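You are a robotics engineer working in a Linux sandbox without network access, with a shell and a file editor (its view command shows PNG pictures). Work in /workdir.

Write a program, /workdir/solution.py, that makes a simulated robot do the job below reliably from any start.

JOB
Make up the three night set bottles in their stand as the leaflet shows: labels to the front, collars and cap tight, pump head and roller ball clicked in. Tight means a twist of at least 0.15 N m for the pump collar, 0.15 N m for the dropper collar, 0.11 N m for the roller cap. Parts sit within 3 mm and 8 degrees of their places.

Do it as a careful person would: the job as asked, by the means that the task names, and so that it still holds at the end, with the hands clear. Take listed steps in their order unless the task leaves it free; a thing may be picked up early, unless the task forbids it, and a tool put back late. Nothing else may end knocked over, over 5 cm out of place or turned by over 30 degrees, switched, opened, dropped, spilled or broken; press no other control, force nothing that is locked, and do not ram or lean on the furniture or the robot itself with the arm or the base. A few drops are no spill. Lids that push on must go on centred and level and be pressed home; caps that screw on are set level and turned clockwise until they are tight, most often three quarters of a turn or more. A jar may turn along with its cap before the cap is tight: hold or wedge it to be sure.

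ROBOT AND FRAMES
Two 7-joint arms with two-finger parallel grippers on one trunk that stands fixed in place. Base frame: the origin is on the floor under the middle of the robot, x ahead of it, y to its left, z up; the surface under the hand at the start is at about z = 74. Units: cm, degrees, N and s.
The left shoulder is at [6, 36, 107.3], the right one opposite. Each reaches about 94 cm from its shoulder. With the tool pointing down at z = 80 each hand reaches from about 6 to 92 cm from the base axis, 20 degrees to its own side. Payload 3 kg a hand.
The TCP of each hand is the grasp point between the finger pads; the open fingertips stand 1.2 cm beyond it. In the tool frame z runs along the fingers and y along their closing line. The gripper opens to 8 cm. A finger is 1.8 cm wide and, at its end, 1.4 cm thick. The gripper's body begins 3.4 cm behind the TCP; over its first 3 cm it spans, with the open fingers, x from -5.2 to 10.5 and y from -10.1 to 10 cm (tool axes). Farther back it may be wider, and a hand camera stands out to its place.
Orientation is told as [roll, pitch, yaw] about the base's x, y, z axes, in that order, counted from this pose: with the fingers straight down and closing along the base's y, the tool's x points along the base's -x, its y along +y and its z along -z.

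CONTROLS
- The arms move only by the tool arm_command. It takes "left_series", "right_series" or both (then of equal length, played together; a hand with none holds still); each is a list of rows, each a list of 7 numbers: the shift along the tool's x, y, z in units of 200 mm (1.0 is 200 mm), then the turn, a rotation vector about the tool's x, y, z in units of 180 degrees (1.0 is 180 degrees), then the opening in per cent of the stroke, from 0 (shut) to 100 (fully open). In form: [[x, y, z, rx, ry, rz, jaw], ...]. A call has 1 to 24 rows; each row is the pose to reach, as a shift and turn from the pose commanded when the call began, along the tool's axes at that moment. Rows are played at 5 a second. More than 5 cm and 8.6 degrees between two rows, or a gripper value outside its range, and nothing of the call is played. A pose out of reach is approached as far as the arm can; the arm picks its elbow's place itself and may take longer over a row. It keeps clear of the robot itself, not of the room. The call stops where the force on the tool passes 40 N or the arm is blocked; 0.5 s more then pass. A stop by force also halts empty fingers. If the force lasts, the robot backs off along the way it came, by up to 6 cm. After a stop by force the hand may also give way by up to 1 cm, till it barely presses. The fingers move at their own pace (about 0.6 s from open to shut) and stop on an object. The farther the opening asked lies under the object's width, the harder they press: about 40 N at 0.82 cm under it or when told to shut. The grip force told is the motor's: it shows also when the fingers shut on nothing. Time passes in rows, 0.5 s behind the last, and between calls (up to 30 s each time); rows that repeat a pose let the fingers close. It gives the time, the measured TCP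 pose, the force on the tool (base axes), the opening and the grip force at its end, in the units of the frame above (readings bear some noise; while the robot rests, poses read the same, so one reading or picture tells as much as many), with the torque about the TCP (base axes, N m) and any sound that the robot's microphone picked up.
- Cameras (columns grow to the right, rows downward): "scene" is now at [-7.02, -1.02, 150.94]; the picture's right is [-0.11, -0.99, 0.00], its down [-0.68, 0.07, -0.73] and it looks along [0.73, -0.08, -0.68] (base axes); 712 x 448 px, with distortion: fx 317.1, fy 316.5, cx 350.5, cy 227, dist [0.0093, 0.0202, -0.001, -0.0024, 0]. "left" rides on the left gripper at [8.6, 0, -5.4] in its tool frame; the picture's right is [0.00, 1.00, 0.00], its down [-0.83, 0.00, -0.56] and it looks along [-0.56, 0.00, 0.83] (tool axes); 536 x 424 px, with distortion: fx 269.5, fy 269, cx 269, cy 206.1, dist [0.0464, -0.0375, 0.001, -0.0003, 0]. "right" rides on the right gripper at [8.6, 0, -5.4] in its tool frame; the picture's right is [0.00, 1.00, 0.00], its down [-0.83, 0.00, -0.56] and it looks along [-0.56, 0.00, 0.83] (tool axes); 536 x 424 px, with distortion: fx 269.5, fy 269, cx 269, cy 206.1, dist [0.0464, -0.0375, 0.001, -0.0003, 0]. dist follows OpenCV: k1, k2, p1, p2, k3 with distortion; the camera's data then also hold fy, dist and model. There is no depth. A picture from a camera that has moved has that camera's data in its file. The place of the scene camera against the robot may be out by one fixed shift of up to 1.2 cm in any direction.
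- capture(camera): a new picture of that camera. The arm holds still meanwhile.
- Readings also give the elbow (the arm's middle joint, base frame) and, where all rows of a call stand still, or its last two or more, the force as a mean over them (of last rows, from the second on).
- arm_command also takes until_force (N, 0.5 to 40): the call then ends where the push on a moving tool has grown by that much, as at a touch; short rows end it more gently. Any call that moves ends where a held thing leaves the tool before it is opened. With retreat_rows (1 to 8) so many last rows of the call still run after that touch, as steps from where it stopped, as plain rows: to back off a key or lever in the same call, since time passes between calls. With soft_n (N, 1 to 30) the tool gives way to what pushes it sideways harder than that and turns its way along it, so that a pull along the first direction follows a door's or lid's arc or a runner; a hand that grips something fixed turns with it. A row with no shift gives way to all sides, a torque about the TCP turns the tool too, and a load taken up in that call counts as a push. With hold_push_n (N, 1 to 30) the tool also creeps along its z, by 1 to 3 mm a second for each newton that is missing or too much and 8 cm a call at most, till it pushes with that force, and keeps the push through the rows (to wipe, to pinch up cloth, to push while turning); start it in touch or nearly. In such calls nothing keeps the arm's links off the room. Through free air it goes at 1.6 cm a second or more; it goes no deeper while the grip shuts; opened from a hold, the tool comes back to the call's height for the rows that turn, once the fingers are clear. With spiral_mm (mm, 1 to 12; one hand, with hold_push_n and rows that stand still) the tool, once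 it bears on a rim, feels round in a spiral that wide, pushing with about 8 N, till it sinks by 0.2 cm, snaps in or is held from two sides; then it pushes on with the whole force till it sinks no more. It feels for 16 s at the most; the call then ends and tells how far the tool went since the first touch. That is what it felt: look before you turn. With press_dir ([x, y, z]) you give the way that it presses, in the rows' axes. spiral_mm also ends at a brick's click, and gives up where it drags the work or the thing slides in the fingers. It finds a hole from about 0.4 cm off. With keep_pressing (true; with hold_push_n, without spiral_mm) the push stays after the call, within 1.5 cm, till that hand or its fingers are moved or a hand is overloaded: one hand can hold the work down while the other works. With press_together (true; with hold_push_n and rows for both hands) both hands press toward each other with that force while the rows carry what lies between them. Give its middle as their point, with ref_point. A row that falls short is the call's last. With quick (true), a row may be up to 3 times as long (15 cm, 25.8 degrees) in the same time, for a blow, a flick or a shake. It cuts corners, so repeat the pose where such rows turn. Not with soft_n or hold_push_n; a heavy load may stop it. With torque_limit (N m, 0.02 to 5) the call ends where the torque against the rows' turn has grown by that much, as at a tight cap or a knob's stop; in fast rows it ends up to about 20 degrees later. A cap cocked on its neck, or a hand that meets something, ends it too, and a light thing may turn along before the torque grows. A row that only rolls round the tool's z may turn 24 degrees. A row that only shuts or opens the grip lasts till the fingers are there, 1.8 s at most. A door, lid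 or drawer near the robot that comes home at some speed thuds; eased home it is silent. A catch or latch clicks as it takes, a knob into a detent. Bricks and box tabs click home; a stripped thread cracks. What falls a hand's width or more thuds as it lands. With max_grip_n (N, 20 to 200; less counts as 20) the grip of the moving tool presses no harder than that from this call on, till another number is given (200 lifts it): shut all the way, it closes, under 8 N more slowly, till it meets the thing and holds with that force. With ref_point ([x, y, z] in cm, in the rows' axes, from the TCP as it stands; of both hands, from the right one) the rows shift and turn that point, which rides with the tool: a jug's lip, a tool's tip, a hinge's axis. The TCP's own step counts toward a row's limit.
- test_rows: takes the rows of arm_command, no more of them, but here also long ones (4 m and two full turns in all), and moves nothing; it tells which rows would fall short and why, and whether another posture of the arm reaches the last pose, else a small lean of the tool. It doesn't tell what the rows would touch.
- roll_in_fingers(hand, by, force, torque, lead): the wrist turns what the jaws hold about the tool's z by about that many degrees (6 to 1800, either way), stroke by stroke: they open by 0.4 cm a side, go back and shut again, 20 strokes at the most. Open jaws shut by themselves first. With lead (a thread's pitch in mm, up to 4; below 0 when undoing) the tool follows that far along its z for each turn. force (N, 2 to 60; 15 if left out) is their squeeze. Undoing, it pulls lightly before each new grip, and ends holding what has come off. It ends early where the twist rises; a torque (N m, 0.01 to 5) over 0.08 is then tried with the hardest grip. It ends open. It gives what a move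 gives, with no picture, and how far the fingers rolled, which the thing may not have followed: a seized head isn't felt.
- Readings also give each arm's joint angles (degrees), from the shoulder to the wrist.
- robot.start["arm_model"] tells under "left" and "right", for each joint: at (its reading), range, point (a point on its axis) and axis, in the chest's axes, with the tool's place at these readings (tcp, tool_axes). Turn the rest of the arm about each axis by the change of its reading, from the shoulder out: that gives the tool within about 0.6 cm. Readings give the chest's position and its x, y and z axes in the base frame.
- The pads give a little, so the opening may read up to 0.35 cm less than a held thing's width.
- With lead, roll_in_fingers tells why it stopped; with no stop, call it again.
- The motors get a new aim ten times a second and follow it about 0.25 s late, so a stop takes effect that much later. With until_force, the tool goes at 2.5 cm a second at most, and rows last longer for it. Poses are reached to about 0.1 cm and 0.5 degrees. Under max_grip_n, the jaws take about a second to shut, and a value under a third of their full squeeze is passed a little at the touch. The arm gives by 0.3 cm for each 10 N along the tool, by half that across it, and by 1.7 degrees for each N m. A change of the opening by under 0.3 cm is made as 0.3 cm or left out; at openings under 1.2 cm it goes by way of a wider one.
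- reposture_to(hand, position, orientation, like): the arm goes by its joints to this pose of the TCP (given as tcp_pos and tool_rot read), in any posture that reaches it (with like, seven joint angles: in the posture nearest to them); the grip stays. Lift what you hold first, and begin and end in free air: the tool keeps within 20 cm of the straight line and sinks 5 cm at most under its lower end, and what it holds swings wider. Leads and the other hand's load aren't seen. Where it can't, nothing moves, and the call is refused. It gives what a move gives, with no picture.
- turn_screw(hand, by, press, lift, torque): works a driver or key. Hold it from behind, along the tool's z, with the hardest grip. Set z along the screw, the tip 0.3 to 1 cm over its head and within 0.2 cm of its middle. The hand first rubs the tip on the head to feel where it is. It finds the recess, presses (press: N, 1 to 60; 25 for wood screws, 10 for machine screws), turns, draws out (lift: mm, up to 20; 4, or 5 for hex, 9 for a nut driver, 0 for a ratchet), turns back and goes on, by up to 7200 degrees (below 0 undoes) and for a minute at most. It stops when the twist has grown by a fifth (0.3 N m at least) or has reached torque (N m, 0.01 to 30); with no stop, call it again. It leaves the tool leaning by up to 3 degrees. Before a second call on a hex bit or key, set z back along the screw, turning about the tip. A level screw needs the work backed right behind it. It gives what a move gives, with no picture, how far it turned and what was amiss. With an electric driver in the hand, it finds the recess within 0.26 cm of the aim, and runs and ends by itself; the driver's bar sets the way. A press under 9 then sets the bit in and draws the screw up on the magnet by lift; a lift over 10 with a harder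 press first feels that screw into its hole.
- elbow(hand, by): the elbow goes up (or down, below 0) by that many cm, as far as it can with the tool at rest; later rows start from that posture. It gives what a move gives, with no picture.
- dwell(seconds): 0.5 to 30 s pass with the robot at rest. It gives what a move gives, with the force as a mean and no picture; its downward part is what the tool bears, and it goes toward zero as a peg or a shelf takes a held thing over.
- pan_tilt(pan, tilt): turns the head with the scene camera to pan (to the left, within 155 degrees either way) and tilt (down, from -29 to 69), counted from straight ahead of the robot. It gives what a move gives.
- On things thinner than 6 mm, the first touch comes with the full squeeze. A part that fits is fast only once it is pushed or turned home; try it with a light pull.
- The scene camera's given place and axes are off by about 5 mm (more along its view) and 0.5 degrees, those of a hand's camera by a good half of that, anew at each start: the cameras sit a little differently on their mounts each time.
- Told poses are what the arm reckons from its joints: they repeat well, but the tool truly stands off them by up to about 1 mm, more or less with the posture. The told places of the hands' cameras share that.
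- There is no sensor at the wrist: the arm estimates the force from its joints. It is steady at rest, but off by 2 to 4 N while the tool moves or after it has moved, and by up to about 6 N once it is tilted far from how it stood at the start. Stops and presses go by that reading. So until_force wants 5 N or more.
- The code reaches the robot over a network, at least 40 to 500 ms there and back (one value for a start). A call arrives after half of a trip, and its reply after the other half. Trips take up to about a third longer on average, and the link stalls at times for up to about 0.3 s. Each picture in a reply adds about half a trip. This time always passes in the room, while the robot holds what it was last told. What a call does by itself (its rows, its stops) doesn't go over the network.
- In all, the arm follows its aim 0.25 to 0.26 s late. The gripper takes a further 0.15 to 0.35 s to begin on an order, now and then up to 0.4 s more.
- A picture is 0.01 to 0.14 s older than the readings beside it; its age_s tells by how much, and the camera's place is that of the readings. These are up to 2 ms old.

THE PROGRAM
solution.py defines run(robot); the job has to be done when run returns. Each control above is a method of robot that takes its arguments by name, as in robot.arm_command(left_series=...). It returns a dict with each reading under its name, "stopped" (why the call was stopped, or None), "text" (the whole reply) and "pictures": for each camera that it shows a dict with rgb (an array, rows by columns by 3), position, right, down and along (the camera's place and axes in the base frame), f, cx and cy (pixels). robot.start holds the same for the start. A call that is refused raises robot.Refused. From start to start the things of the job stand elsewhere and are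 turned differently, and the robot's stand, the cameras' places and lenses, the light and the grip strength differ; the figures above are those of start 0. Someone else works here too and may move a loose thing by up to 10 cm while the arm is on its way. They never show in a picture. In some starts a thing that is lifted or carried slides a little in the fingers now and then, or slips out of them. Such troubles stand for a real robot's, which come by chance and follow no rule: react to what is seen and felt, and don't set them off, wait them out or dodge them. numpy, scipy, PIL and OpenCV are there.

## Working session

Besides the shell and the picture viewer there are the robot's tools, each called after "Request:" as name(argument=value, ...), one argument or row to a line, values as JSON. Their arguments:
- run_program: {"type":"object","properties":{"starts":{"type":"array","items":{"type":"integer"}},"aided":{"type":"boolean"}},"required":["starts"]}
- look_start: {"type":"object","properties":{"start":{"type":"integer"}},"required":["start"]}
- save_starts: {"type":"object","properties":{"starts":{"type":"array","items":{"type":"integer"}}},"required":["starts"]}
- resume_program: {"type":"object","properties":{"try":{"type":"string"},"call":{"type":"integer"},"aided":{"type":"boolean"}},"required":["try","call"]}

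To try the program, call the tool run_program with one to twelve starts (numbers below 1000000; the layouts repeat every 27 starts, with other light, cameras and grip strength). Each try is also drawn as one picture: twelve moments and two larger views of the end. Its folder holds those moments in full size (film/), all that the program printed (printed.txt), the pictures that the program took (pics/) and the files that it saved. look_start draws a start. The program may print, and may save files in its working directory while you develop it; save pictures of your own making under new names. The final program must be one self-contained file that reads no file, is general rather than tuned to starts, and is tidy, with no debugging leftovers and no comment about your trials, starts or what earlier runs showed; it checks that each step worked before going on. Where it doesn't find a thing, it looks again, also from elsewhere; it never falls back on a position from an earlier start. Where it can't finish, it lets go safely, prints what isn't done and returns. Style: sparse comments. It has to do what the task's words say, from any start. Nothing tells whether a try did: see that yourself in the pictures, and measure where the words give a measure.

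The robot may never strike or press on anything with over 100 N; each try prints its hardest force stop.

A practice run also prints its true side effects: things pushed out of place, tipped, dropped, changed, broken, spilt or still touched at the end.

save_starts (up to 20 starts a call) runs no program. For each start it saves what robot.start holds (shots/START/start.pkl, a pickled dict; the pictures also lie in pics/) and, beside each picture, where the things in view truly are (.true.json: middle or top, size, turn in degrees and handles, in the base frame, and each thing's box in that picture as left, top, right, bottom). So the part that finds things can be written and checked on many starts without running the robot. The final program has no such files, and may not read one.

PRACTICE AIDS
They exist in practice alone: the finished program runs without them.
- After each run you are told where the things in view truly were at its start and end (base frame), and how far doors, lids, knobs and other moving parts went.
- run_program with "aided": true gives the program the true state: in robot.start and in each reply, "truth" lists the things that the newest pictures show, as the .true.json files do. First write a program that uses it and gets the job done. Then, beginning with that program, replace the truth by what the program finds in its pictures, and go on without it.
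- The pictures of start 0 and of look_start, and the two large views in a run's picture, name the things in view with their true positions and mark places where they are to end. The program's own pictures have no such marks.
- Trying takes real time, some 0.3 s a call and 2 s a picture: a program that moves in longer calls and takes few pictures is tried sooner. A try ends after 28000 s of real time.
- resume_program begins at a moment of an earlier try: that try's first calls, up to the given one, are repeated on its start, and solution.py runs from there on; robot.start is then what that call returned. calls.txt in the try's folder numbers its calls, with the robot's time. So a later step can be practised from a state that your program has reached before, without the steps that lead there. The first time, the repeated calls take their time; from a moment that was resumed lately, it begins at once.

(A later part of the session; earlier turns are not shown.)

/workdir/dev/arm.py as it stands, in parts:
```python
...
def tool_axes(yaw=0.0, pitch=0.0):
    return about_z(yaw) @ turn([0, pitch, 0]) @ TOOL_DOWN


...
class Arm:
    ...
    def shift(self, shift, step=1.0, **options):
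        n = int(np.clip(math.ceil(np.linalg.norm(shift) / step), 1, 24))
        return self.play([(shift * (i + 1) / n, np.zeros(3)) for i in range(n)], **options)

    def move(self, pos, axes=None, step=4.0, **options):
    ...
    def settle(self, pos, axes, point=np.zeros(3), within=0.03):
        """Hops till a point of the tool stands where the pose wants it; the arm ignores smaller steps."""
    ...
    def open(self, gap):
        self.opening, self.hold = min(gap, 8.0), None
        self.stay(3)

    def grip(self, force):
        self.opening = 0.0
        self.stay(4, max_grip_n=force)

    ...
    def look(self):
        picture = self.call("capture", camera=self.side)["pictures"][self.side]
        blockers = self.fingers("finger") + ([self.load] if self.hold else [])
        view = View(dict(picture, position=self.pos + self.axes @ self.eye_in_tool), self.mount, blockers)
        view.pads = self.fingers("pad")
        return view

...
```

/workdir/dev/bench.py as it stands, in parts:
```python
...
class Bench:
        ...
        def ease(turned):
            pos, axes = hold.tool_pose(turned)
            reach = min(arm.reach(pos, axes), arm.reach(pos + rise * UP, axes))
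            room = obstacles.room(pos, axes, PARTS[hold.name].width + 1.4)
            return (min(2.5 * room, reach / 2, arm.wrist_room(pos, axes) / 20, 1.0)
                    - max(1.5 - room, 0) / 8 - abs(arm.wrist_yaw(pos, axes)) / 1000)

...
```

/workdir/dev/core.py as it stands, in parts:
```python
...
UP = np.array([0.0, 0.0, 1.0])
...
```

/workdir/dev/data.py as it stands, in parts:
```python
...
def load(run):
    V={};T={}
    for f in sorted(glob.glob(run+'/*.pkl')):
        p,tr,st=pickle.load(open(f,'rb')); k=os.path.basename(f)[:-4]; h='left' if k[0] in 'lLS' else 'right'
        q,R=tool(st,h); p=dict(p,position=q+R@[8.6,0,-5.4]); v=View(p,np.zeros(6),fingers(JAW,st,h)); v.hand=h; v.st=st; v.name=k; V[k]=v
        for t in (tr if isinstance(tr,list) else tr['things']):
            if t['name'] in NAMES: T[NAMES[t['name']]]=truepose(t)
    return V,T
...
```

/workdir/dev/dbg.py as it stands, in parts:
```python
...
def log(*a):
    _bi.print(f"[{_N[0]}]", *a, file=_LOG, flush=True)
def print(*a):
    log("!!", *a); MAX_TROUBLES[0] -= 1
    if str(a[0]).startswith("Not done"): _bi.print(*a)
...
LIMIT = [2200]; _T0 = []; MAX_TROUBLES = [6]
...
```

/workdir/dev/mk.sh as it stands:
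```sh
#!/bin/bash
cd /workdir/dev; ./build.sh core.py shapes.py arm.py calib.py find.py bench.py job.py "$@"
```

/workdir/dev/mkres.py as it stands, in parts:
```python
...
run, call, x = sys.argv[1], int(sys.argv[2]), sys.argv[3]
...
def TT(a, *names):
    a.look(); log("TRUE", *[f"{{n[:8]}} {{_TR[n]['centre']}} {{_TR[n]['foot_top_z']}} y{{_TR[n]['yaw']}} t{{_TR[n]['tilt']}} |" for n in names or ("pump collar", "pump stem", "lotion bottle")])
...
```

```bash
cd /workdir; grep "quick\|arm_9\|TRUE\|!!\|Error" runs/054_start3/log.txt | cut -c1-330 | head -50
```

```text
[7]   358s l arm_9  p[73.37 10.75 87.64] r[-0.5, -0.2, 25.0] F[-1.8, -1.5, 3.2] Tz0.03 g1.08/31.5 stops so far: 1, the hardest at 43 N stopped in row 6 (left hand): the force on the tool passed its limit at 43 N (the readings are from after the stop); the commanded pose is now the measured one
[8]   360s l arm_4 {'quick': True} p[73.37 10.81 87.53] r[-0.2, -0.6, -62.7] F[-1.4, 0.2, 16.2] Tz0.17 g1.08/31.8 stops so far: 1, the hardest at 43 N
[12] TRUE pump col [73.3, 10.7, 85.4] [84.4, 86.3] y-178.0 t1 | pump ste [73.3, 10.8, 83.1] [77.9, 88.4] y175.0 t1 | lotion b [73.3, 10.7, 79.8] [74.8, 84.8] y-5.0 t0 |
[17]   375s l arm_9  p[73.39 10.68 87.46] r[0.3, -0.8, -12.3] F[-4.1, 1.1, 32.8] Tz-0.01 g1.05/32.0 stops so far: 1, the hardest at 43 N
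[18]   376s l arm_4 {'quick': True} p[73.52 10.71 87.55] r[0.4, -1.1, -26.5] F[-4.1, -0.2, 6.0] Tz-0.14 g1.11/31.5 stops so far: 2, the hardest at 55 N stopped in row 2 (left hand): the force on the tool passed its limit at 55 N (the readings are from after the stop); the commanded pose is now the measured one
[21] TRUE pump col [73.3, 10.7, 85.4] [84.4, 86.3] y100.0 t1 | pump ste [73.3, 10.8, 83.1] [77.9, 88.3] y96.0 t1 | lotion b [73.3, 10.7, 79.8] [74.8, 84.8] y-5.0 t0 |
[26]   390s l arm_9  p[73.46 10.67 87.44] r[0.0, -1.1, -11.7] F[-4.8, 0.7, 32.0] Tz0.04 g1.08/31.9 stops so far: 2, the hardest at 55 N
[27]   391s l arm_4 {'quick': True} p[73.53 10.69 87.57] r[0.1, -1.6, -22.4] F[-2.0, -0.2, 6.6] Tz0.1 g1.11/32.3 stops so far: 3, the hardest at 55 N stopped in row 2 (left hand): the force on the tool passed its limit at 53 N (the readings are from after the stop); the commanded pose is now the measured one
[31] TRUE pump col [73.3, 10.7, 85.4] [84.4, 86.3] y19.0 t1 | pump ste [73.3, 10.7, 83.1] [77.9, 88.3] y16.0 t1 | lotion b [73.3, 10.6, 79.8] [74.8, 84.8] y-5.0 t0 |
[36]   406s l arm_9  p[73.43 10.71 87.45] r[0.0, -1.1, -11.8] F[-2.4, -1.2, 30.2] Tz0.09 g1.08/32.1 stops so far: 3, the hardest at 55 N
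[37]   406s l arm_4 {'quick': True} p[73.55 10.66 87.55] r[0.0, -1.1, -19.0] F[-3.9, 0.6, 5.4] Tz-0.04 g1.11/32.3 stops so far: 4, the hardest at 56 N stopped in row 2 (left hand): the force on the tool passed its limit at 56 N (the readings are from after the stop); the commanded pose is now the measured one
[40] TRUE pump col [73.3, 10.7, 85.4] [84.5, 86.3] y-56.0 t0 | pump ste [73.3, 10.7, 83.1] [77.9, 88.3] y-55.0 t0 | lotion b [73.3, 10.6, 79.8] [74.8, 84.8] y-5.0 t0 |
[47]   422s l arm_9  p[73.45 10.71 87.47] r[0.0, -0.9, -11.8] F[-4.7, 1.5, 32.2] Tz-0.03 g1.08/31.7 stops so far: 4, the hardest at 56 N
[48]   423s l arm_4 {'quick': True} p[73.5  10.73 87.54] r[-0.1, -0.7, -15.7] F[-3.9, 0.1, 6.0] Tz0.03 g1.08/32.5 stops so far: 5, the hardest at 56 N stopped in row 2 (left hand): the force on the tool passed its limit at 47 N (the readings are from after the stop); the commanded pose is now the measured one
[51] TRUE pump col [73.4, 10.6, 85.4] [84.4, 86.3] y-124.0 t2 | pump ste [73.3, 10.7, 83.1] [77.9, 88.4] y-125.0 t2 | lotion b [73.3, 10.6, 79.8] [74.8, 84.8] y-5.0 t0 |
[56]   436s l arm_9  p[73.41 10.73 87.47] r[0.0, -0.7, -12.0] F[-1.4, 1.1, 29.1] Tz0.07 g1.05/32.2 stops so far: 5, the hardest at 56 N
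[57]   437s l arm_4 {'quick': True} p[73.45 10.69 87.54] r[-0.1, -1.3, -19.3] F[-2.2, 1.0, 6.6] Tz0.05 g1.05/31.7 stops so far: 6, the hardest at 56 N stopped in row 2 (left hand): the force on the tool passed its limit at 55 N (the readings are from after the stop); the commanded pose is now the measured one
[61] TRUE pump col [73.4, 10.6, 85.4] [84.4, 86.4] y159.0 t2 | pump ste [73.3, 10.8, 83.1] [77.9, 88.4] y154.0 t2 | lotion b [73.3, 10.7, 79.8] [74.8, 84.8] y-5.0 t0 |
[66]   450s l arm_9  p[73.38 10.75 87.45] r[-0.1, -0.5, -12.0] F[-0.1, 0.2, 28.2] Tz0.03 g1.05/31.5 stops so far: 6, the hardest at 56 N
[67]   451s l arm_4 {'quick': True} p[73.51 10.75 87.55] r[0.2, -1.0, -16.8] F[-3.0, 0.6, 3.2] Tz-0.12 g1.08/31.7 stops so far: 7, the hardest at 56 N stopped in row 2 (left hand): the force on the tool passed its limit at 48 N (the readings are from after the stop); the commanded pose is now the measured one
[70] TRUE pump col [73.3, 10.7, 85.4] [84.5, 86.3] y86.0 t0 | pump ste [73.3, 10.8, 83.1] [77.9, 88.3] y80.0 t0 | lotion b [73.3, 10.7, 79.8] [74.8, 84.8] y-5.0 t0 |
```

```bash
cd /workdir; ls pics start0 start0/pics shots/3 shots/3/pics; ls runs/002_start1/pics runs/004_start22/pics | head -30; python3 - <<'EOF'
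import json,glob
f=sorted(glob.glob('/workdir/shots/3/pics/*scene*.true.json'))[0]
t=json.load(open(f))
t = t if isinstance(t,list) else t.get('things',t)
for x in t: print(x)
EOF
```

```text
pics:

shots/3:
pics
start.pkl

shots/3/pics:
000_left.json
000_left.png
000_left.true.json
000_right.json
000_right.png
000_right.true.json
000_scene.json
000_scene.png
000_scene.true.json

start0:
pics

start0/pics:
000_left.json
000_left.png
000_right.json
000_right.png
000_scene.json
000_scene.png
runs/002_start1/pics:
000_left.json
000_left.png
000_right.json
000_right.png
000_scene.json
000_scene.png

runs/004_start22/pics:
000_left.json
000_left.png
000_right.json
000_right.png
000_scene.json
000_scene.png
002_left.json
002_left.png
004_left.json
004_left.png
007_left.json
007_left.png
009_left.json
009_left.png
011_left.json
011_left.png
013_left.json
013_left.png
016_left.json
016_left.png
018_left.json
{'name': 'bottle stand', 'centre': [72.9, 4.2, 75.4], 'size': [20.0, 7.6, 2.8], 'yaw': -94.0, 'tilt': 0, 'foot_top_z': [74.0, 76.8], 'box': [334, 229, 393, 255]}
{'name': 'lotion bottle', 'centre': [76.0, 34.5, 79.4], 'size': [3.8, 3.8, 10.0], 'yaw': -76.0, 'tilt': 0, 'foot_top_z': [74.4, 84.4], 'box': [274, 217, 288, 235]}
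{'name': 'serum bottle', 'centre': [77.2, -14.7, 78.4], 'size': [3.2, 3.2, 8.0], 'yaw': -104.0, 'tilt': 0, 'foot_top_z': [74.4, 82.4], 'box': [411, 221, 424, 243]}
{'name': 'eye gel bottle', 'centre': [76.0, 24.0, 78.0], 'size': [2.6, 2.6, 7.2], 'yaw': -102.0, 'tilt': 0, 'foot_top_z': [74.4, 81.6], 'box': [305, 217, 315, 236]}
{'name': 'pump stem', 'centre': [76.5, 41.0, 79.8], 'size': [2.3, 2.3, 10.4], 'yaw': -90.0, 'tilt': 0, 'foot_top_z': [74.6, 85.0]}
{'name': 'dropper pipette', 'centre': [79.5, -31.5, 79.2], 'size': [1.7, 1.7, 9.2], 'yaw': -84.0, 'tilt': 0, 'foot_top_z': [74.6, 83.8], 'box': [464, 219, 471, 228]}
{'name': 'pump collar', 'centre': [69.0, 37.0, 75.3], 'size': [3.2, 3.2, 1.8], 'yaw': -90.0, 'tilt': 0, 'foot_top_z': [74.4, 76.2], 'box': [265, 237, 275, 247]}
{'name': 'pump head', 'centre': [69.2, 27.8, 75.3], 'size': [1.8, 3.3, 1.8], 'yaw': -20.0, 'tilt': 0, 'foot_top_z': [74.4, 76.2], 'box': [291, 240, 300, 246]}
{'name': 'dropper collar', 'centre': [70.6, -18.9, 75.3], 'size': [2.6, 2.6, 1.8], 'yaw': -84.0, 'tilt': 0, 'foot_top_z': [74.4, 76.2], 'box': [426, 247, 435, 257]}
{'name': 'roller ball', 'centre': [72.6, -32.3, 75.7], 'size': [1.5, 1.5, 2.2], 'yaw': -84.0, 'tilt': 0, 'foot_top_z': [74.6, 76.8]}
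{'name': 'roller cap', 'centre': [75.2, -24.5, 76.0], 'size': [2.4, 2.4, 3.2], 'yaw': -84.0, 'tilt': 0, 'foot_top_z': [74.4, 77.6], 'box': [441, 237, 450, 248]}
{'name': 'left serum tray', 'centre': [73.0, 31.5, 78.2], 'size': [27.0, 16.0, 8.4], 'yaw': -90.0, 'tilt': 0, 'foot_top_z': [74.0, 82.4], 'box': [245, 215, 329, 256]}
{'name': 'right serum tray', 'centre': [75.0, -22.5, 77.3], 'size': [27.0, 16.0, 6.6], 'yaw': -84.0, 'tilt': 0, 'foot_top_z': [74.0, 80.6], 'box': [399, 226, 484, 263]}
```

```bash
cd /workdir; ls runs/004_start22/pics runs/005_start12/pics runs/006_start12/pics | grep png | tr '\n' ' '; grep -n "leaflet" runs/004_start22/solution.py runs/002_start1/solution.py | head
```

```text
000_left.png 000_right.png 000_scene.png 002_left.png 004_left.png 007_left.png 009_left.png 011_left.png 013_left.png 016_left.png 018_left.png 020_left.png 022_left.png 000_left.png 000_right.png 000_scene.png 003_left.png 006_left.png 008_left.png 010_left.png 013_left.png 015_left.png 017_left.png 020_left.png 022_left.png 024_left.png 027_left.png 031_right.png 033_right.png 035_right.png 038_right.png 040_right.png 042_right.png 045_right.png 000_left.png 000_right.png 000_scene.png 007_left.png 012_left.png 018_left.png 029_left.png 031_left.png 036_right.png 040_right.png 060_right.png 062_right.png 067_left.png 083_right.png 085_right.png 089_left.png 092_left.png 105_left.png grep: runs/002_start1/solution.py: No such file or directory
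```

View /workdir/start0/pics/000_scene.png

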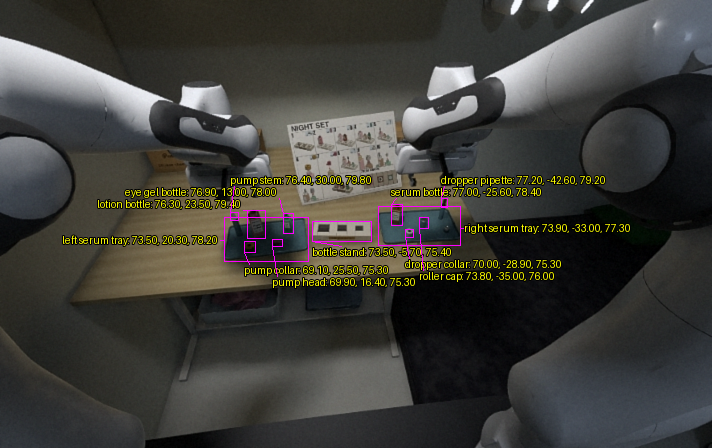

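```bash
cd /workdir; python3 - <<'EOF'
import cv2, numpy as np, glob
fs = sorted(glob.glob('runs/004_start22/pics/0*_left.png'))[1:] + sorted(glob.glob('runs/005_start12/pics/0*_left.png'))[1:6]
ims=[cv2.resize(cv2.imread(f),(268,212)) for f in fs]
for im,f in zip(ims,fs): cv2.putText(im,f[5:8]+' '+f[-12:-9],(3,14),0,.5,(0,255,255),1)
while len(ims)%5: ims.append(ims[0]*0)
cv2.imwrite('m.png',np.vstack([np.hstack(ims[i:i+5]) for i in range(0,len(ims),5)]))
EOF
```

```text
(no output)
```

View /workdir/m.png

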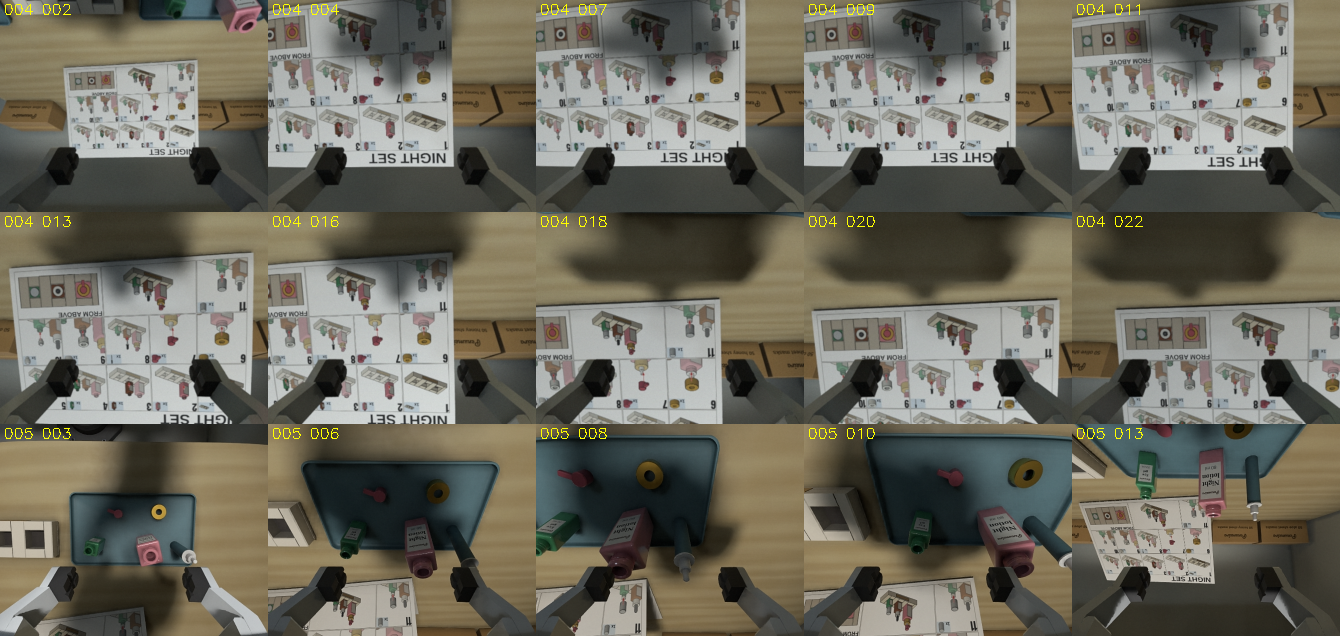

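```bash
cd /workdir; python3 - <<'EOF'
import cv2, numpy as np
im=cv2.imread('runs/004_start22/pics/011_left.png')[::-1,::-1]
im=cv2.resize(im[80:424,60:536],None,fx=3,fy=3,interpolation=cv2.INTER_CUBIC)
im=np.clip(im.astype(float)*1.5,0,255).astype('uint8')
cv2.imwrite('m.png',im)
EOF
```

```text
(no output)
```

View /workdir/m.png

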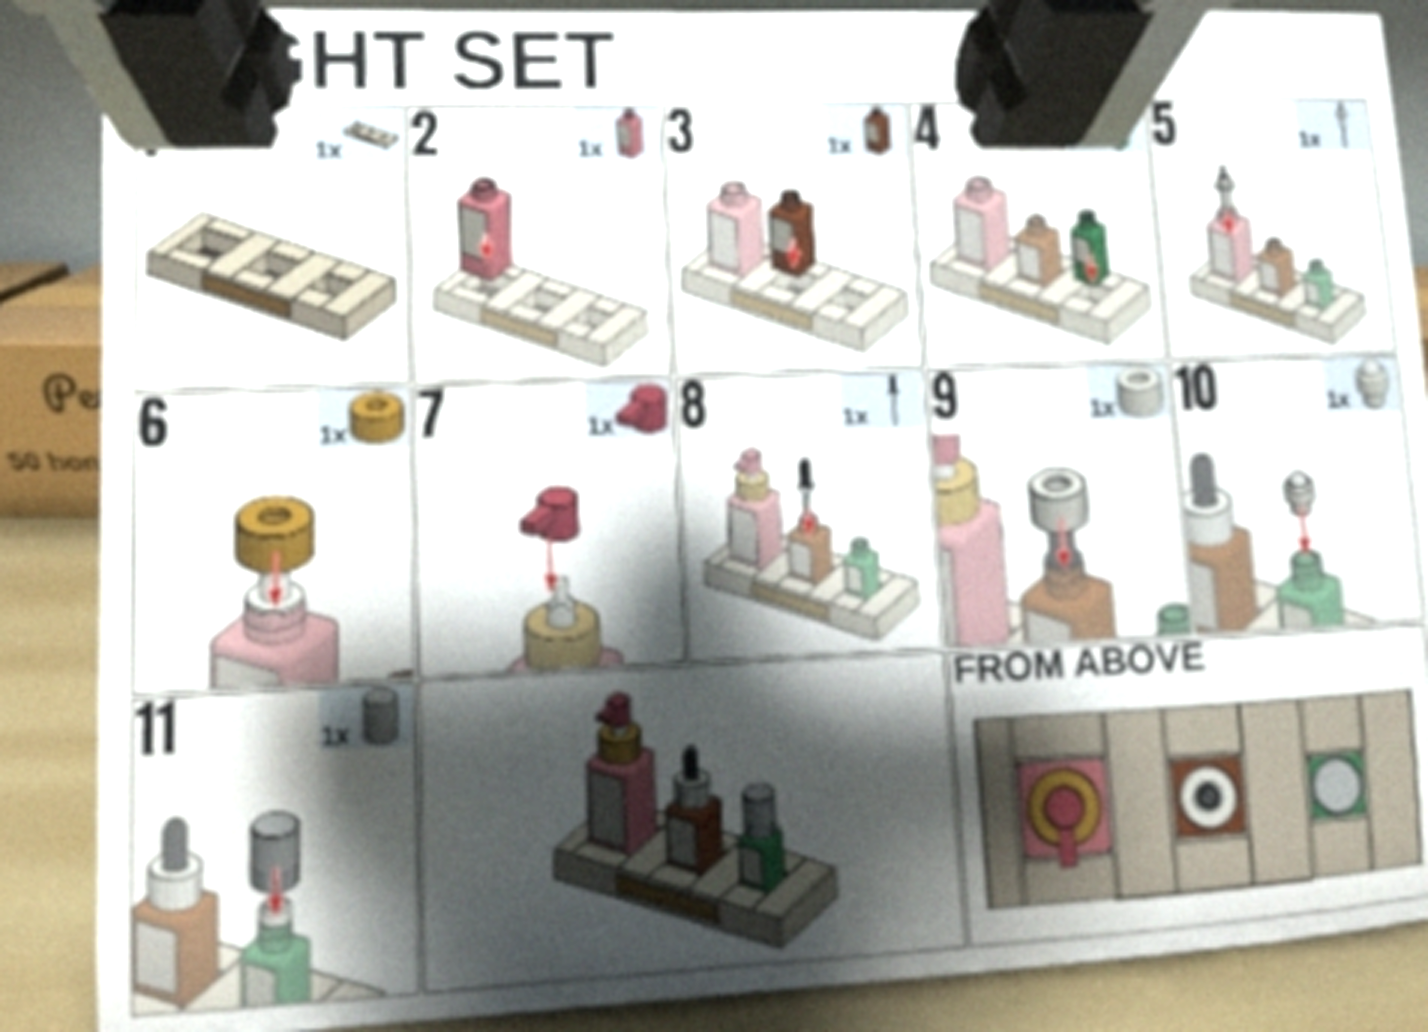

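```bash
cd /workdir; for r in 033 034 035 036 037 038; do echo "== $r $(wc -l < runs/${r}_start3/calls.txt) $(head -1 runs/${r}_start3/log.txt | cut -c1-60)"; awk '/def check/{f=1} f' runs/${r}_start3/solution.py | tail -14 | cut -c1-200; grep RESULT runs/${r}_start3/log.txt | cut -c1-80 | head -8; done; tail -12 runs/019_start3/calls.txt
```

```text
== 033 233 [1]   252s l arm_3  p[73.41 10.63 86.28] r[0.1, -0.1, 75.9] 
        a.shift([0, 0, -.6], .3)
        return up
    def trial(tag, depth, side=lambda k: np.zeros(3), tilt=lambda k: np.zeros(3), dive=0):
        regrip()
        a.shift(D * depth, .5)
        rows = [(side(k) + D * dive * k, rotvec(turn(tilt(k)) @ about_z(-4 * k))) for k in range(1, 25)]
        r = a.play(rows, torque_limit=1.0)
        if not r["stopped"]: a.shift(-D * depth - side(24) - D * dive * 24, .5)
        a.move(a.pos, tool_axes(a.yaw))
        return check(tag)
    circ = lambda r: lambda k: r * min(k / 3, 1, (24 - k) / 3) * np.array([math.cos(k * .6), math.sin(k * .6), 0])
    for tag, kw in (("straight", dict(depth=2.3)), ("side.3", dict(depth=1.9, side=circ(.3))), ("tilt3", dict(depth=1.9, tilt=circ(3))), ("side.6", dict(depth=1.9, side=circ(.6))), ("dive", dict(depth
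        if trial(tag, **kw): break
    a.open(4.4); a.shift([0, 0, 4]); a.look(); T("pump collar", "pump stem", "lotion bottle")
[12] RESULT straight free [77.9, 88.3] [85.2, 87.0]
[26] RESULT side.3 free [77.9, 88.4] [85.6, 87.5]
[38] RESULT tilt3 free [77.9, 88.4] [85.3, 87.2]
[53] RESULT side.6 free [77.9, 88.4] [85.4, 87.3]
[64] RESULT dive free [77.9, 88.3] [84.8, 86.7]
== 034 196 [1]   252s l arm_3  p[73.42 10.65 86.27] r[0.1, -0.1, 75.9] 
    def check(tag):
        a.move([*C[:2], a.pos[2] + .6], tool_axes(a.yaw), .3); a.look()
        up = _TR["lotion bottle"]["foot_top_z"][0] > 74.95
        log("RESULT", tag, "ENGAGED" if up else "free", _TR["pump stem"]["foot_top_z"], _TR["pump collar"]["foot_top_z"])
        a.shift([0, 0, -.6], .3)
        return up
    def trial(tag, push, rate, n, **k):
        regrip()
        r = a.play([(np.zeros(3), UP * -rate * k) for k in range(1, n + 1)], torque_limit=.6, hold_push_n=push, **k)
        TT()
        return check(tag)
    for tag, args in (("28", (28, 10, 16)), ("30", (30, 10, 16)), ("30b", (30, 4, 24))):
        if trial(tag, *args): break
    a.open(4.4); a.shift([0, 0, 4]); TT()
[8] RESULT 28 free [77.8, 88.3] [84.4, 86.3]
[17] RESULT 30 free [77.8, 88.3] [84.4, 86.2]
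[27] RESULT 30b free [77.8, 88.3] [84.4, 86.3]
== 035 191 [1]   capture left
    def check(tag):
        a.move([*C[:2], a.pos[2] + .6], tool_axes(a.yaw), .3); a.look()
        up = _TR["lotion bottle"]["foot_top_z"][0] > 74.95
        log("RESULT", tag, "ENGAGED" if up else "free", _TR["pump stem"]["foot_top_z"], _TR["pump collar"]["foot_top_z"])
        a.shift([0, 0, -.6], .3)
        return up
    TT()
    a.stay(3, hold_push_n=28); TT()
    for i in range(4):
        r = a.play([(np.zeros(3), UP * -5 * k) for k in range(1, 5)], torque_limit=.6, hold_push_n=28); TT()
    a.open(4.4); a.shift([0, 0, 5]); TT()
== 036 182 [1]   295s l arm_24 {'torque_limit': 0.4, 'hold_push_n': 28}
    def check(tag):
        a.move([*C[:2], a.pos[2] + .6], tool_axes(a.yaw), .3); a.look()
        up = _TR["lotion bottle"]["foot_top_z"][0] > 74.95
        log("RESULT", tag, "ENGAGED" if up else "free", _TR["pump stem"]["foot_top_z"], _TR["pump collar"]["foot_top_z"])
        a.shift([0, 0, -.6], .3)
        return up
    r = a.play([(np.zeros(3), UP * -10 * k) for k in range(1, 25)], torque_limit=.4, hold_push_n=28); TT()
    a.open(4.4); a.shift([0, 0, 5]); TT()
== 037 200 [1]   200s l arm_3  p[73.28 10.5  89.2 ] r[0.0, 0.1, -3.9] F
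== 038 268 [1]   capture left
        a.open(4.4); a.move(a.pos, tool_axes(-115)); a.settle(np.r_[73.43, 10.6, a.pos[2]], tool_axes(-115), within=.06); a.grip(60)
        a.play([(UP * .3 * (k + 1) * 8 / 360, UP * 8 * (k + 1)) for k in range(24)], torque_limit=1); TT()
    a.shift([0, 0, 1], .2); TT()
    a.shift([0, 0, 4], 1); TT()
    if _TR["lotion bottle"]["foot_top_z"][0] < 75:
        a.move([69, 37, 92], tool_axes()); a.move([69, 37, 76.4]); a.open(4.5); a.move([69, 37, 92])
        A = tool_axes(-4.3); a.opening = 3; a.move([73.47, 10.56, 92], A); TT()
        g = np.array([73.47, 10.56, _TR["pump stem"]["foot_top_z"][0] + 7.8 + 1.5])
        a.move(g + UP * .3, A, 1.5); a.settle(g, A, within=.06); a.grip(40); TT()
        for i in range(7):
            a.shift(D * .3, .1); TT()
        a.shift(-D * 2.1, .3); TT()
        for i in range(5):
            a.shift(-D * .3, .1); TT()
174 277.6 s arm_command
175 282.3 s arm_command
176 287.1 s arm_command
177 288.8 s arm_command
178 291.7 s arm_command
179 291.8 s capture
180 293.2 s arm_command
181 295.9 s arm_command
182 297.6 s arm_command
183 299.2 s arm_command
184 300.5 s arm_command
185 300.6 s capture
```

```bash
cd /workdir; cut -c1-250 runs/035_start3/log.txt | head -16; cut -c1-250 runs/036_start3/log.txt | head -8; grep -n "TRUE" runs/038_start3/log.txt | cut -c1-200 | tail -26;  grep -o "true \[.*\] t[0-9]*" runs/052_start34/log.txt | awk '{print $4,$5}' | sort | uniq -c
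```

```text
[1]   capture left
[1] TRUE pump col [73.7, 10.5, 85.4] [84.5, 86.3] y-148.0 t1 | pump ste [73.7, 10.5, 83.2] [77.9, 88.4] y-116.0 t1 | lotion b [73.5, 10.5, 79.9] [74.8, 84.9] y-95.0 t2 |
[2]   290s l arm_3 {'hold_push_n': 28} p[73.82 10.5  86.1 ] r[-0.3, 0.0, 75.4] F[-8.0, 1.4, 24.8] Tz-0.15 g3.05/32.1 stops so far: 1, the hardest at 56 N
[3]   capture left
[3] TRUE pump col [73.8, 10.5, 85.4] [84.4, 86.3] y-148.0 t1 | pump ste [73.8, 10.5, 83.1] [77.9, 88.3] y-116.0 t1 | lotion b [73.6, 10.5, 79.8] [74.7, 84.9] y-95.0 t3 |
[4]   293s l arm_4 {'torque_limit': 0.6, 'hold_push_n': 28} p[73.91 10.46 86.09] r[-0.6, 0.2, 55.8] F[-10.1, 1.7, 28.6] Tz0.14 g3.05/32.2 stops so far: 1, the hardest at 56 N
[5]   capture left
[5] TRUE pump col [73.9, 10.5, 85.4] [84.4, 86.3] y-168.0 t1 | pump ste [73.9, 10.5, 83.1] [77.9, 88.3] y-121.0 t1 | lotion b [73.6, 10.5, 79.8] [74.7, 85.0] y-95.0 t3 |
[6]   294s l arm_4 {'torque_limit': 0.6, 'hold_push_n': 28} p[73.89 10.45 86.07] r[-0.5, 0.1, 35.6] F[-6.1, 2.3, 26.9] Tz0.07 g3.05/31.4 stops so far: 1, the hardest at 56 N
[7]   capture left
[7] TRUE pump col [73.9, 10.4, 85.4] [84.4, 86.3] y172.0 t1 | pump ste [73.9, 10.5, 83.1] [77.9, 88.3] y-123.0 t1 | lotion b [73.6, 10.5, 79.8] [74.7, 84.9] y-95.0 t3 |
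[8]   296s l arm_4 {'torque_limit': 0.6, 'hold_push_n': 28} p[73.92 10.47 86.05] r[-0.5, -0.1, 15.9] F[-5.9, 3.4, 27.1] Tz0.2 g3.05/31.4 stops so far: 1, the hardest at 56 N
[9]   capture left
[9] TRUE pump col [73.9, 10.5, 85.4] [84.4, 86.3] y152.0 t1 | pump ste [73.9, 10.5, 83.1] [77.9, 88.3] y-126.0 t1 | lotion b [73.6, 10.5, 79.8] [74.7, 84.9] y-95.0 t3 |
[10]   297s l arm_4 {'torque_limit': 0.6, 'hold_push_n': 28} p[73.95 10.43 86.04] r[-0.6, -0.4, -4.3] F[-5.1, 1.0, 27.9] Tz0.12 g3.05/31.9 stops so far: 1, the hardest at 56 N
[11]   capture left
[1]   295s l arm_24 {'torque_limit': 0.4, 'hold_push_n': 28} p[74.04 10.34 86.12] r[-0.1, -0.7, -54.3] F[-2.1, 1.4, 5.1] Tz-0.2 g3.05/31.9 stops so far: 1, the hardest at 56 N stopped in row 14 (left hand): the torque grew by the amount asked; the co
[2]   capture left
[2] TRUE pump col [74.0, 10.4, 85.5] [84.5, 86.4] y82.0 t2 | pump ste [74.0, 10.4, 83.2] [77.9, 88.4] y-128.0 t2 | lotion b [73.7, 10.5, 79.9] [74.8, 85.0] y-95.0 t4 |
[3]   296s l arm_3  p[74.04 10.35 86.02] r[-0.1, -0.7, -54.3] F[0.1, 0.9, 1.7] Tz0.0 g4.35/0.0 stops so far: 1, the hardest at 56 N
[4]   298s l arm_5  p[73.99 10.35 90.96] r[-0.1, -0.7, -54.3] F[-0.8, -1.4, -0.1] Tz-0.13 g4.35/0.0 stops so far: 1, the hardest at 56 N
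[5]   capture left
[5] TRUE pump col [73.3, 10.6, 85.4] [84.4, 86.4] y84.0 t2 | pump ste [73.5, 10.6, 83.1] [77.9, 88.4] y-126.0 t2 | lotion b [73.4, 10.6, 79.8] [74.8, 84.8] y-95.0 t0 |
2:[1] TRUE pump col [73.5, 10.6, 84.9] [84.0, 85.8] y-79.0 t0 | pump ste [73.6, 10.6, 82.7] [77.4, 87.9] y-98.0 t2 | lotion b [73.5, 10.6, 79.8] [74.8, 84.8] y-97.0 t0 |
9:[7] TRUE pump col [73.5, 10.6, 85.1] [84.2, 86.0] y114.0 t0 | pump ste [73.6, 10.6, 82.8] [77.5, 88.0] y-90.0 t1 | lotion b [73.4, 10.6, 79.8] [74.8, 84.8] y-93.0 t0 |
16:[13] TRUE pump col [73.5, 10.5, 85.3] [84.4, 86.2] y-54.0 t0 | pump ste [73.6, 10.5, 82.9] [77.6, 88.1] y-89.0 t1 | lotion b [73.5, 10.6, 79.8] [74.8, 84.8] y-93.0 t0 |
28:[24] TRUE pump col [73.4, 10.5, 85.4] [84.5, 86.3] y138.0 t0 | pump ste [73.6, 10.5, 83.0] [77.8, 88.2] y-84.0 t1 | lotion b [73.4, 10.6, 79.8] [74.8, 84.8] y-94.0 t0 |
31:[26] TRUE pump col [73.4, 10.6, 86.4] [85.5, 87.3] y137.0 t0 | pump ste [73.5, 10.6, 83.1] [77.9, 88.4] y-81.0 t2 | lotion b [73.4, 10.6, 79.8] [74.8, 84.8] y-94.0 t0 |
34:[28] TRUE pump col [73.4, 10.6, 90.4] [89.5, 91.3] y137.0 t0 | pump ste [73.5, 10.6, 83.1] [77.9, 88.4] y-81.0 t2 | lotion b [73.4, 10.6, 79.8] [74.8, 84.8] y-94.0 t0 |
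41:[34] TRUE pump col [68.9, 37.0, 75.3] [74.4, 76.2] y61.0 t0 | pump ste [73.5, 10.6, 83.1] [77.9, 88.4] y-81.0 t2 | lotion b [73.4, 10.6, 79.8] [74.8, 84.8] y-94.0 t0 |
46:[38] TRUE pump col [68.9, 37.0, 75.3] [74.4, 76.2] y61.0 t0 | pump ste [73.5, 10.5, 83.1] [77.9, 88.4] y-80.0 t2 | lotion b [73.4, 10.6, 79.8] [74.8, 84.8] y-94.0 t0 |
49:[40] TRUE pump col [68.9, 37.0, 75.3] [74.4, 76.2] y61.0 t0 | pump ste [73.6, 10.5, 83.1] [77.9, 88.4] y-80.0 t2 | lotion b [73.4, 10.6, 79.8] [74.8, 84.8] y-94.0 t0 |
52:[42] TRUE pump col [68.9, 37.0, 75.3] [74.4, 76.2] y61.0 t0 | pump ste [73.6, 10.5, 83.1] [77.9, 88.3] y-80.0 t1 | lotion b [73.5, 10.5, 79.8] [74.8, 84.8] y-94.0 t0 |
55:[44] TRUE pump col [68.9, 37.0, 75.3] [74.4, 76.2] y61.0 t0 | pump ste [73.6, 10.5, 83.1] [77.9, 88.3] y-80.0 t1 | lotion b [73.5, 10.5, 79.8] [74.8, 84.8] y-94.0 t0 |
58:[46] TRUE pump col [68.9, 37.0, 75.3] [74.4, 76.2] y61.0 t0 | pump ste [73.6, 10.5, 83.1] [77.9, 88.3] y-80.0 t2 | lotion b [73.5, 10.5, 79.8] [74.8, 84.8] y-94.0 t0 |
61:[48] TRUE pump col [68.9, 37.0, 75.3] [74.4, 76.2] y61.0 t0 | pump ste [73.6, 10.5, 83.1] [77.9, 88.3] y-80.0 t2 | lotion b [73.5, 10.5, 79.8] [74.8, 84.8] y-95.0 t0 |
64:[50] TRUE pump col [68.9, 37.0, 75.3] [74.4, 76.2] y61.0 t0 | pump ste [73.6, 10.5, 83.1] [77.9, 88.3] y-80.0 t2 | lotion b [73.5, 10.5, 79.8] [74.8, 84.8] y-95.0 t0 |
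67:[52] TRUE pump col [68.9, 37.0, 75.3] [74.4, 76.2] y61.0 t0 | pump ste [73.6, 10.5, 83.1] [77.9, 88.3] y-80.0 t2 | lotion b [73.5, 10.5, 79.8] [74.8, 84.8] y-95.0 t0 |
70:[54] TRUE pump col [68.9, 37.0, 75.3] [74.4, 76.2] y61.0 t0 | pump ste [73.5, 10.5, 83.1] [77.9, 88.4] y-80.0 t2 | lotion b [73.4, 10.5, 79.8] [74.8, 84.8] y-95.0 t0 |
73:[56] TRUE pump col [68.9, 37.0, 75.3] [74.4, 76.2] y61.0 t0 | pump ste [73.6, 10.5, 83.4] [78.1, 88.6] y-80.0 t2 | lotion b [73.4, 10.5, 79.8] [74.8, 84.8] y-95.0 t0 |
76:[58] TRUE pump col [68.9, 37.0, 75.3] [74.4, 76.2] y61.0 t0 | pump ste [73.6, 10.5, 83.7] [78.4, 88.9] y-80.0 t2 | lotion b [73.4, 10.5, 79.8] [74.8, 84.8] y-95.0 t0 |
79:[60] TRUE pump col [68.9, 37.0, 75.3] [74.4, 76.2] y61.0 t0 | pump ste [73.7, 10.5, 84.0] [78.8, 89.3] y-80.0 t2 | lotion b [73.5, 10.5, 79.8] [74.8, 84.9] y-95.0 t1 |
82:[62] TRUE pump col [68.9, 37.0, 75.3] [74.4, 76.2] y61.0 t0 | pump ste [73.7, 10.5, 84.3] [79.0, 89.5] y-80.0 t2 | lotion b [73.5, 10.5, 79.8] [74.8, 84.9] y-95.0 t1 |
85:[64] TRUE pump col [68.9, 37.0, 75.3] [74.4, 76.2] y61.0 t0 | pump ste [73.7, 10.5, 84.6] [79.4, 89.9] y-80.0 t2 | lotion b [73.5, 10.5, 79.8] [74.8, 84.9] y-95.0 t1 |
     20 85.2] t0
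     16 85.4] t0
     80 85.4] t1
    157 85.4] t2
      1 85.4] t3
     15 85.4] t4
     50 85.4] t5
     12 85.4] t6
      1 85.4] t7
      2 85.5] t5
      2 85.5] t6
      1 85.7] t8
```

```bash
cd /workdir/dev; cat > x1.py <<'EOF'
def experiment(job):
    LIMIT[0] = 400
    a, b = job.arms; D = np.array([-.17, .05, -1])
    C = np.array([73.40, 10.75, 85.4])
    a.opening = 0; a.move(C + UP * 16, tool_axes(0))
    H = tool_axes(0, -85)
    b.opening = 5.5
    r = b.call("reposture_to", hand="right", position=list(C + (-14, -3, 5)), orientation=[0, -85, 0]); log(r["right_joint angles"], r["right_elbow"])
    b.move(C + (-8, 0, 1), H); b.look()
    b.move(C + (-3, 0, 0), H, 2); b.look()
    log("left model", a.readings["left_joint angles"])
    b.move(C + (-.3, 0, 0), H, 1, until_force=10); b.settle(C + (-.3, 0, 0), H, within=.06); TT(a)
    rows = [[0, 0, k / 20, 0, 0, 0, 0] for k in np.arange(1, 12.6, .5)]
    r = a.robot.test_rows(left_series=rows); log(r["text"])
    a.move(C + UP * 8, None, 2); TT(a)
    a.move(C + UP * 5, None, 1); TT(a)
    a.shift(-UP * 1.4, .1, until_force=6); TT(a)
    a.call("capture", camera="scene")
EOF
python3 mkres.py 052_start3 213 x1.py
```

```text
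['lotion bottle', 'serum bottle', 'eye gel bottle', 'pump stem'] pump collar
```

Request:
resume_program(
  try="052_start3",
  call=213,
  aided=true,
)

```text
start 3: the program ran to its end; ended at 365 s after 16 calls; force stops 0; side effects: lotion engine is still touched; picture: runs/055_start3/film.png
truly, at the start (base frame, cm): bottle stand middle [72.9, 4.2, 75.4], turned -94.0 degrees; lotion bottle middle [76.0, 34.5, 79.4], turned -76.0 degrees; serum bottle middle [77.2, -14.7, 78.4], turned -104.0 degrees; eye gel bottle middle [76.0, 24.0, 78.0], turned -102.0 degrees; pump stem middle [76.5, 41.0, 79.8], turned -90.0 degrees; dropper pipette middle [79.5, -31.5, 79.2], turned -84.0 degrees; pump collar middle [69.0, 37.0, 75.3], turned -90.0 degrees; pump head middle [69.2, 27.8, 75.3], turned -20.0 degrees; dropper collar middle [70.6, -18.9, 75.3], turned -84.0 degrees; roller ball middle [72.6, -32.3, 75.7], turned -84.0 degrees; roller cap middle [75.2, -24.5, 76.0], turned -84.0 degrees; left serum tray middle [73.0, 31.5, 78.2], turned -90.0 degrees; right serum tray middle [75.0, -22.5, 77.3], turned -84.0 degrees
truly, at the end (base frame, cm): bottle stand middle [72.7, 4.3, 75.4], turned -95.0 degrees; lotion bottle middle [73.3, 10.7, 79.8], turned -5.0 degrees; serum bottle middle [72.7, 4.3, 78.8], turned -96.0 degrees; pump stem middle [73.3, 10.8, 83.1], turned -73.0 degrees; pump collar middle [73.5, 10.8, 85.4], turned -100.0 degrees; pump head middle [69.2, 27.8, 75.3], turned -20.0 degrees; left serum tray middle [73.0, 31.5, 78.2], turned -90.0 degrees; night set leaflet middle [105.0, 15.0, 87.3], turned -88.0 degrees; right serum tray middle [75.0, -22.5, 77.3], turned -84.0 degrees
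```

```bash
cd /workdir; cut -c1-400 runs/055_start3/log.txt | grep -v "^  [a-z]" | head -60
```

```text
[1]   348s l arm_5  p[ 73.44  10.7  101.38] r[0.0, -0.1, 0.0] F[-0.9, 0.7, 0.2] Tz-0.1 g0.0/16.7
[2]   353s r repo0 {'hand': 'right', 'position': [np.float64(59.400000000000006), np.float64(7.75), np.float64(90.4)], 'orientation': [0, -85, 0]} p[59.4   7.71 90.42] r[-1.2, -85.2, 1.1] F[0.0, -2.5, -2.0] Tz0.54 g4.21/0.0
[2] [46.1, 35.1, 4.3, 113.6, -124.5, 67.8, -207.1] [22.79, -17.61, 128.4]
[3]   354s r arm_3  p[65.35 10.87 86.34] r[-1.2, -84.8, 1.3] F[-0.1, -1.9, -2.8] Tz0.48 g5.51/0.0
[4]   capture right
[5]   356s r arm_4  p[70.43 10.71 85.45] r[4.5, -85.1, -4.3] F[-0.3, 0.6, -4.6] Tz0.32 g5.51/0.1
[6]   capture right
[6] left model [16.1, 34.0, 6.0, 78.2, -3.7, 67.8, 22.5]
[7]   358s r arm_4 {'until_force': 10} p[73.13 10.71 85.38] r[-1.6, -85.1, 1.2] F[1.5, 1.9, -2.8] Tz0.15 g5.51/0.3
[8]   capture left
[8] TRUE pump col [73.5, 10.8, 85.4] [84.3, 86.6] y-100.0 t7 | pump ste [73.3, 10.8, 83.1] [77.8, 88.4] y-74.0 t4 | lotion b [73.3, 10.7, 79.8] [74.8, 84.8] y-5.0 t0 |
[8] every row is in reach
[9]   360s l arm_6  p[73.41 10.71 93.41] r[0.0, -0.2, 0.0] F[-2.7, -0.1, 1.1] Tz0.04 g0.0/16.6
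[10]   capture left
[10] TRUE pump col [73.5, 10.8, 85.4] [84.3, 86.6] y-100.0 t7 | pump ste [73.3, 10.8, 83.1] [77.8, 88.4] y-74.0 t4 | lotion b [73.3, 10.7, 79.8] [74.8, 84.8] y-5.0 t0 |
[11]   361s l arm_4  p[73.39 10.78 90.43] r[0.0, -0.2, 0.0] F[-1.7, -1.7, 1.4] Tz-0.06 g0.0/16.6
[12]   capture left
[12] TRUE pump col [73.5, 10.8, 85.4] [84.3, 86.6] y-100.0 t7 | pump ste [73.3, 10.8, 83.1] [77.8, 88.4] y-74.0 t4 | lotion b [73.3, 10.7, 79.8] [74.8, 84.8] y-5.0 t0 |
[13]   365s l arm_14 {'until_force': 6} p[73.41 10.77 89.55] r[0.0, -0.2, 0.0] F[-1.3, -0.6, 3.9] Tz-0.17 g0.0/16.8 stopped in row 13 (left hand): the force on the tool changed by as much as was asked; the commanded pose now lies on the row's line, as far along as the tool got
[14]   capture left
[14] TRUE pump col [73.5, 10.8, 85.4] [84.3, 86.6] y-100.0 t7 | pump ste [73.3, 10.8, 83.1] [77.8, 88.4] y-73.0 t3 | lotion b [73.3, 10.7, 79.8] [74.8, 84.8] y-5.0 t0 |
[15]   capture scene
[15] END 
```

```bash
cd /workdir/dev; cat > x1.py <<'EOF'
def experiment(job):
    LIMIT[0] = 400
    a, b = job.arms; D = np.array([-.17, .05, -1])
    C = np.array([73.40, 10.75, 85.4])
    a.opening = 0; a.move(C + UP * 16, tool_axes(0))
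    H = tool_axes(0, -85)
    b.opening = 5.5
    r = b.call("reposture_to", hand="right", position=list(C + (-14, -3, 5)), orientation=[0, -85, 0])
    b.move(C + (-8, 0, 1), H)
    b.move(C + (-3, 0, 0), H, 2)
    b.move(C + (-.3, 0, 0), H, 1, until_force=10); b.settle(C + (-.3, -.05, 0), H, within=.06); b.grip(200); TT(a)
    a.move(C + UP * 8, None, 2)
    a.move(C + UP * 5, None, 1)
    a.shift(-UP * 1.4, .1, until_force=6); TT(a)
    a.shift(D * 1.0, .3); TT(a)
    for i in range(6):
        b.shift(-UP * .3, .15)
        if b.force[2] > 20: break
    TT(a)
    a.shift(D * .5, .3); a.shift(D * .4, .3); TT(a)
    for i in range(6):
        r = a.call("dwell", seconds=4); log(r["left_ft_force"], r["right_ft_force"], r["left_tcp_pos"], r["right_tcp_pos"]); TT(a)
        if b.force[2] < 24: b.shift(-UP * .3, .15)
    b.ease(); b.open(5.5); a.shift(-D * 1.9, .5); a.shift(UP * 2); TT(a)
    a.call("dwell", seconds=10); TT(a)
EOF
python3 mkres.py 052_start3 213 x1.py
```

```text
['lotion bottle', 'serum bottle', 'eye gel bottle', 'pump stem'] pump collar
```

Request:
resume_program(
  try="052_start3",
  call=213,
  aided=true,
)

```text
start 3: the program ran to its end; ended at 423 s after 44 calls; force stops 0; side effects: none; picture: runs/056_start3/film.png
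truly, at the start (base frame, cm): bottle stand middle [72.9, 4.2, 75.4], turned -94.0 degrees; lotion bottle middle [76.0, 34.5, 79.4], turned -76.0 degrees; serum bottle middle [77.2, -14.7, 78.4], turned -104.0 degrees; eye gel bottle middle [76.0, 24.0, 78.0], turned -102.0 degrees; pump stem middle [76.5, 41.0, 79.8], turned -90.0 degrees; dropper pipette middle [79.5, -31.5, 79.2], turned -84.0 degrees; pump collar middle [69.0, 37.0, 75.3], turned -90.0 degrees; pump head middle [69.2, 27.8, 75.3], turned -20.0 degrees; dropper collar middle [70.6, -18.9, 75.3], turned -84.0 degrees; roller ball middle [72.6, -32.3, 75.7], turned -84.0 degrees; roller cap middle [75.2, -24.5, 76.0], turned -84.0 degrees; left serum tray middle [73.0, 31.5, 78.2], turned -90.0 degrees; right serum tray middle [75.0, -22.5, 77.3], turned -84.0 degrees
truly, at the end (base frame, cm): bottle stand middle [72.7, 4.3, 75.4], turned -95.0 degrees; lotion bottle middle [73.4, 10.7, 79.8], turned -5.0 degrees; serum bottle middle [72.8, 4.3, 78.8], turned -96.0 degrees; eye gel bottle middle [72.2, -1.6, 78.4], turned -94.0 degrees; pump stem middle [73.4, 10.8, 83.1], turned -72.0 degrees; pump collar middle [73.4, 10.8, 85.4], turned -102.0 degrees; pump head middle [69.2, 27.8, 75.3], turned -20.0 degrees; left serum tray middle [73.0, 31.5, 78.2], turned -90.0 degrees; night set leaflet middle [105.0, 15.0, 87.3], turned -88.0 degrees; right serum tray middle [75.0, -22.5, 77.3], turned -84.0 degrees
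```

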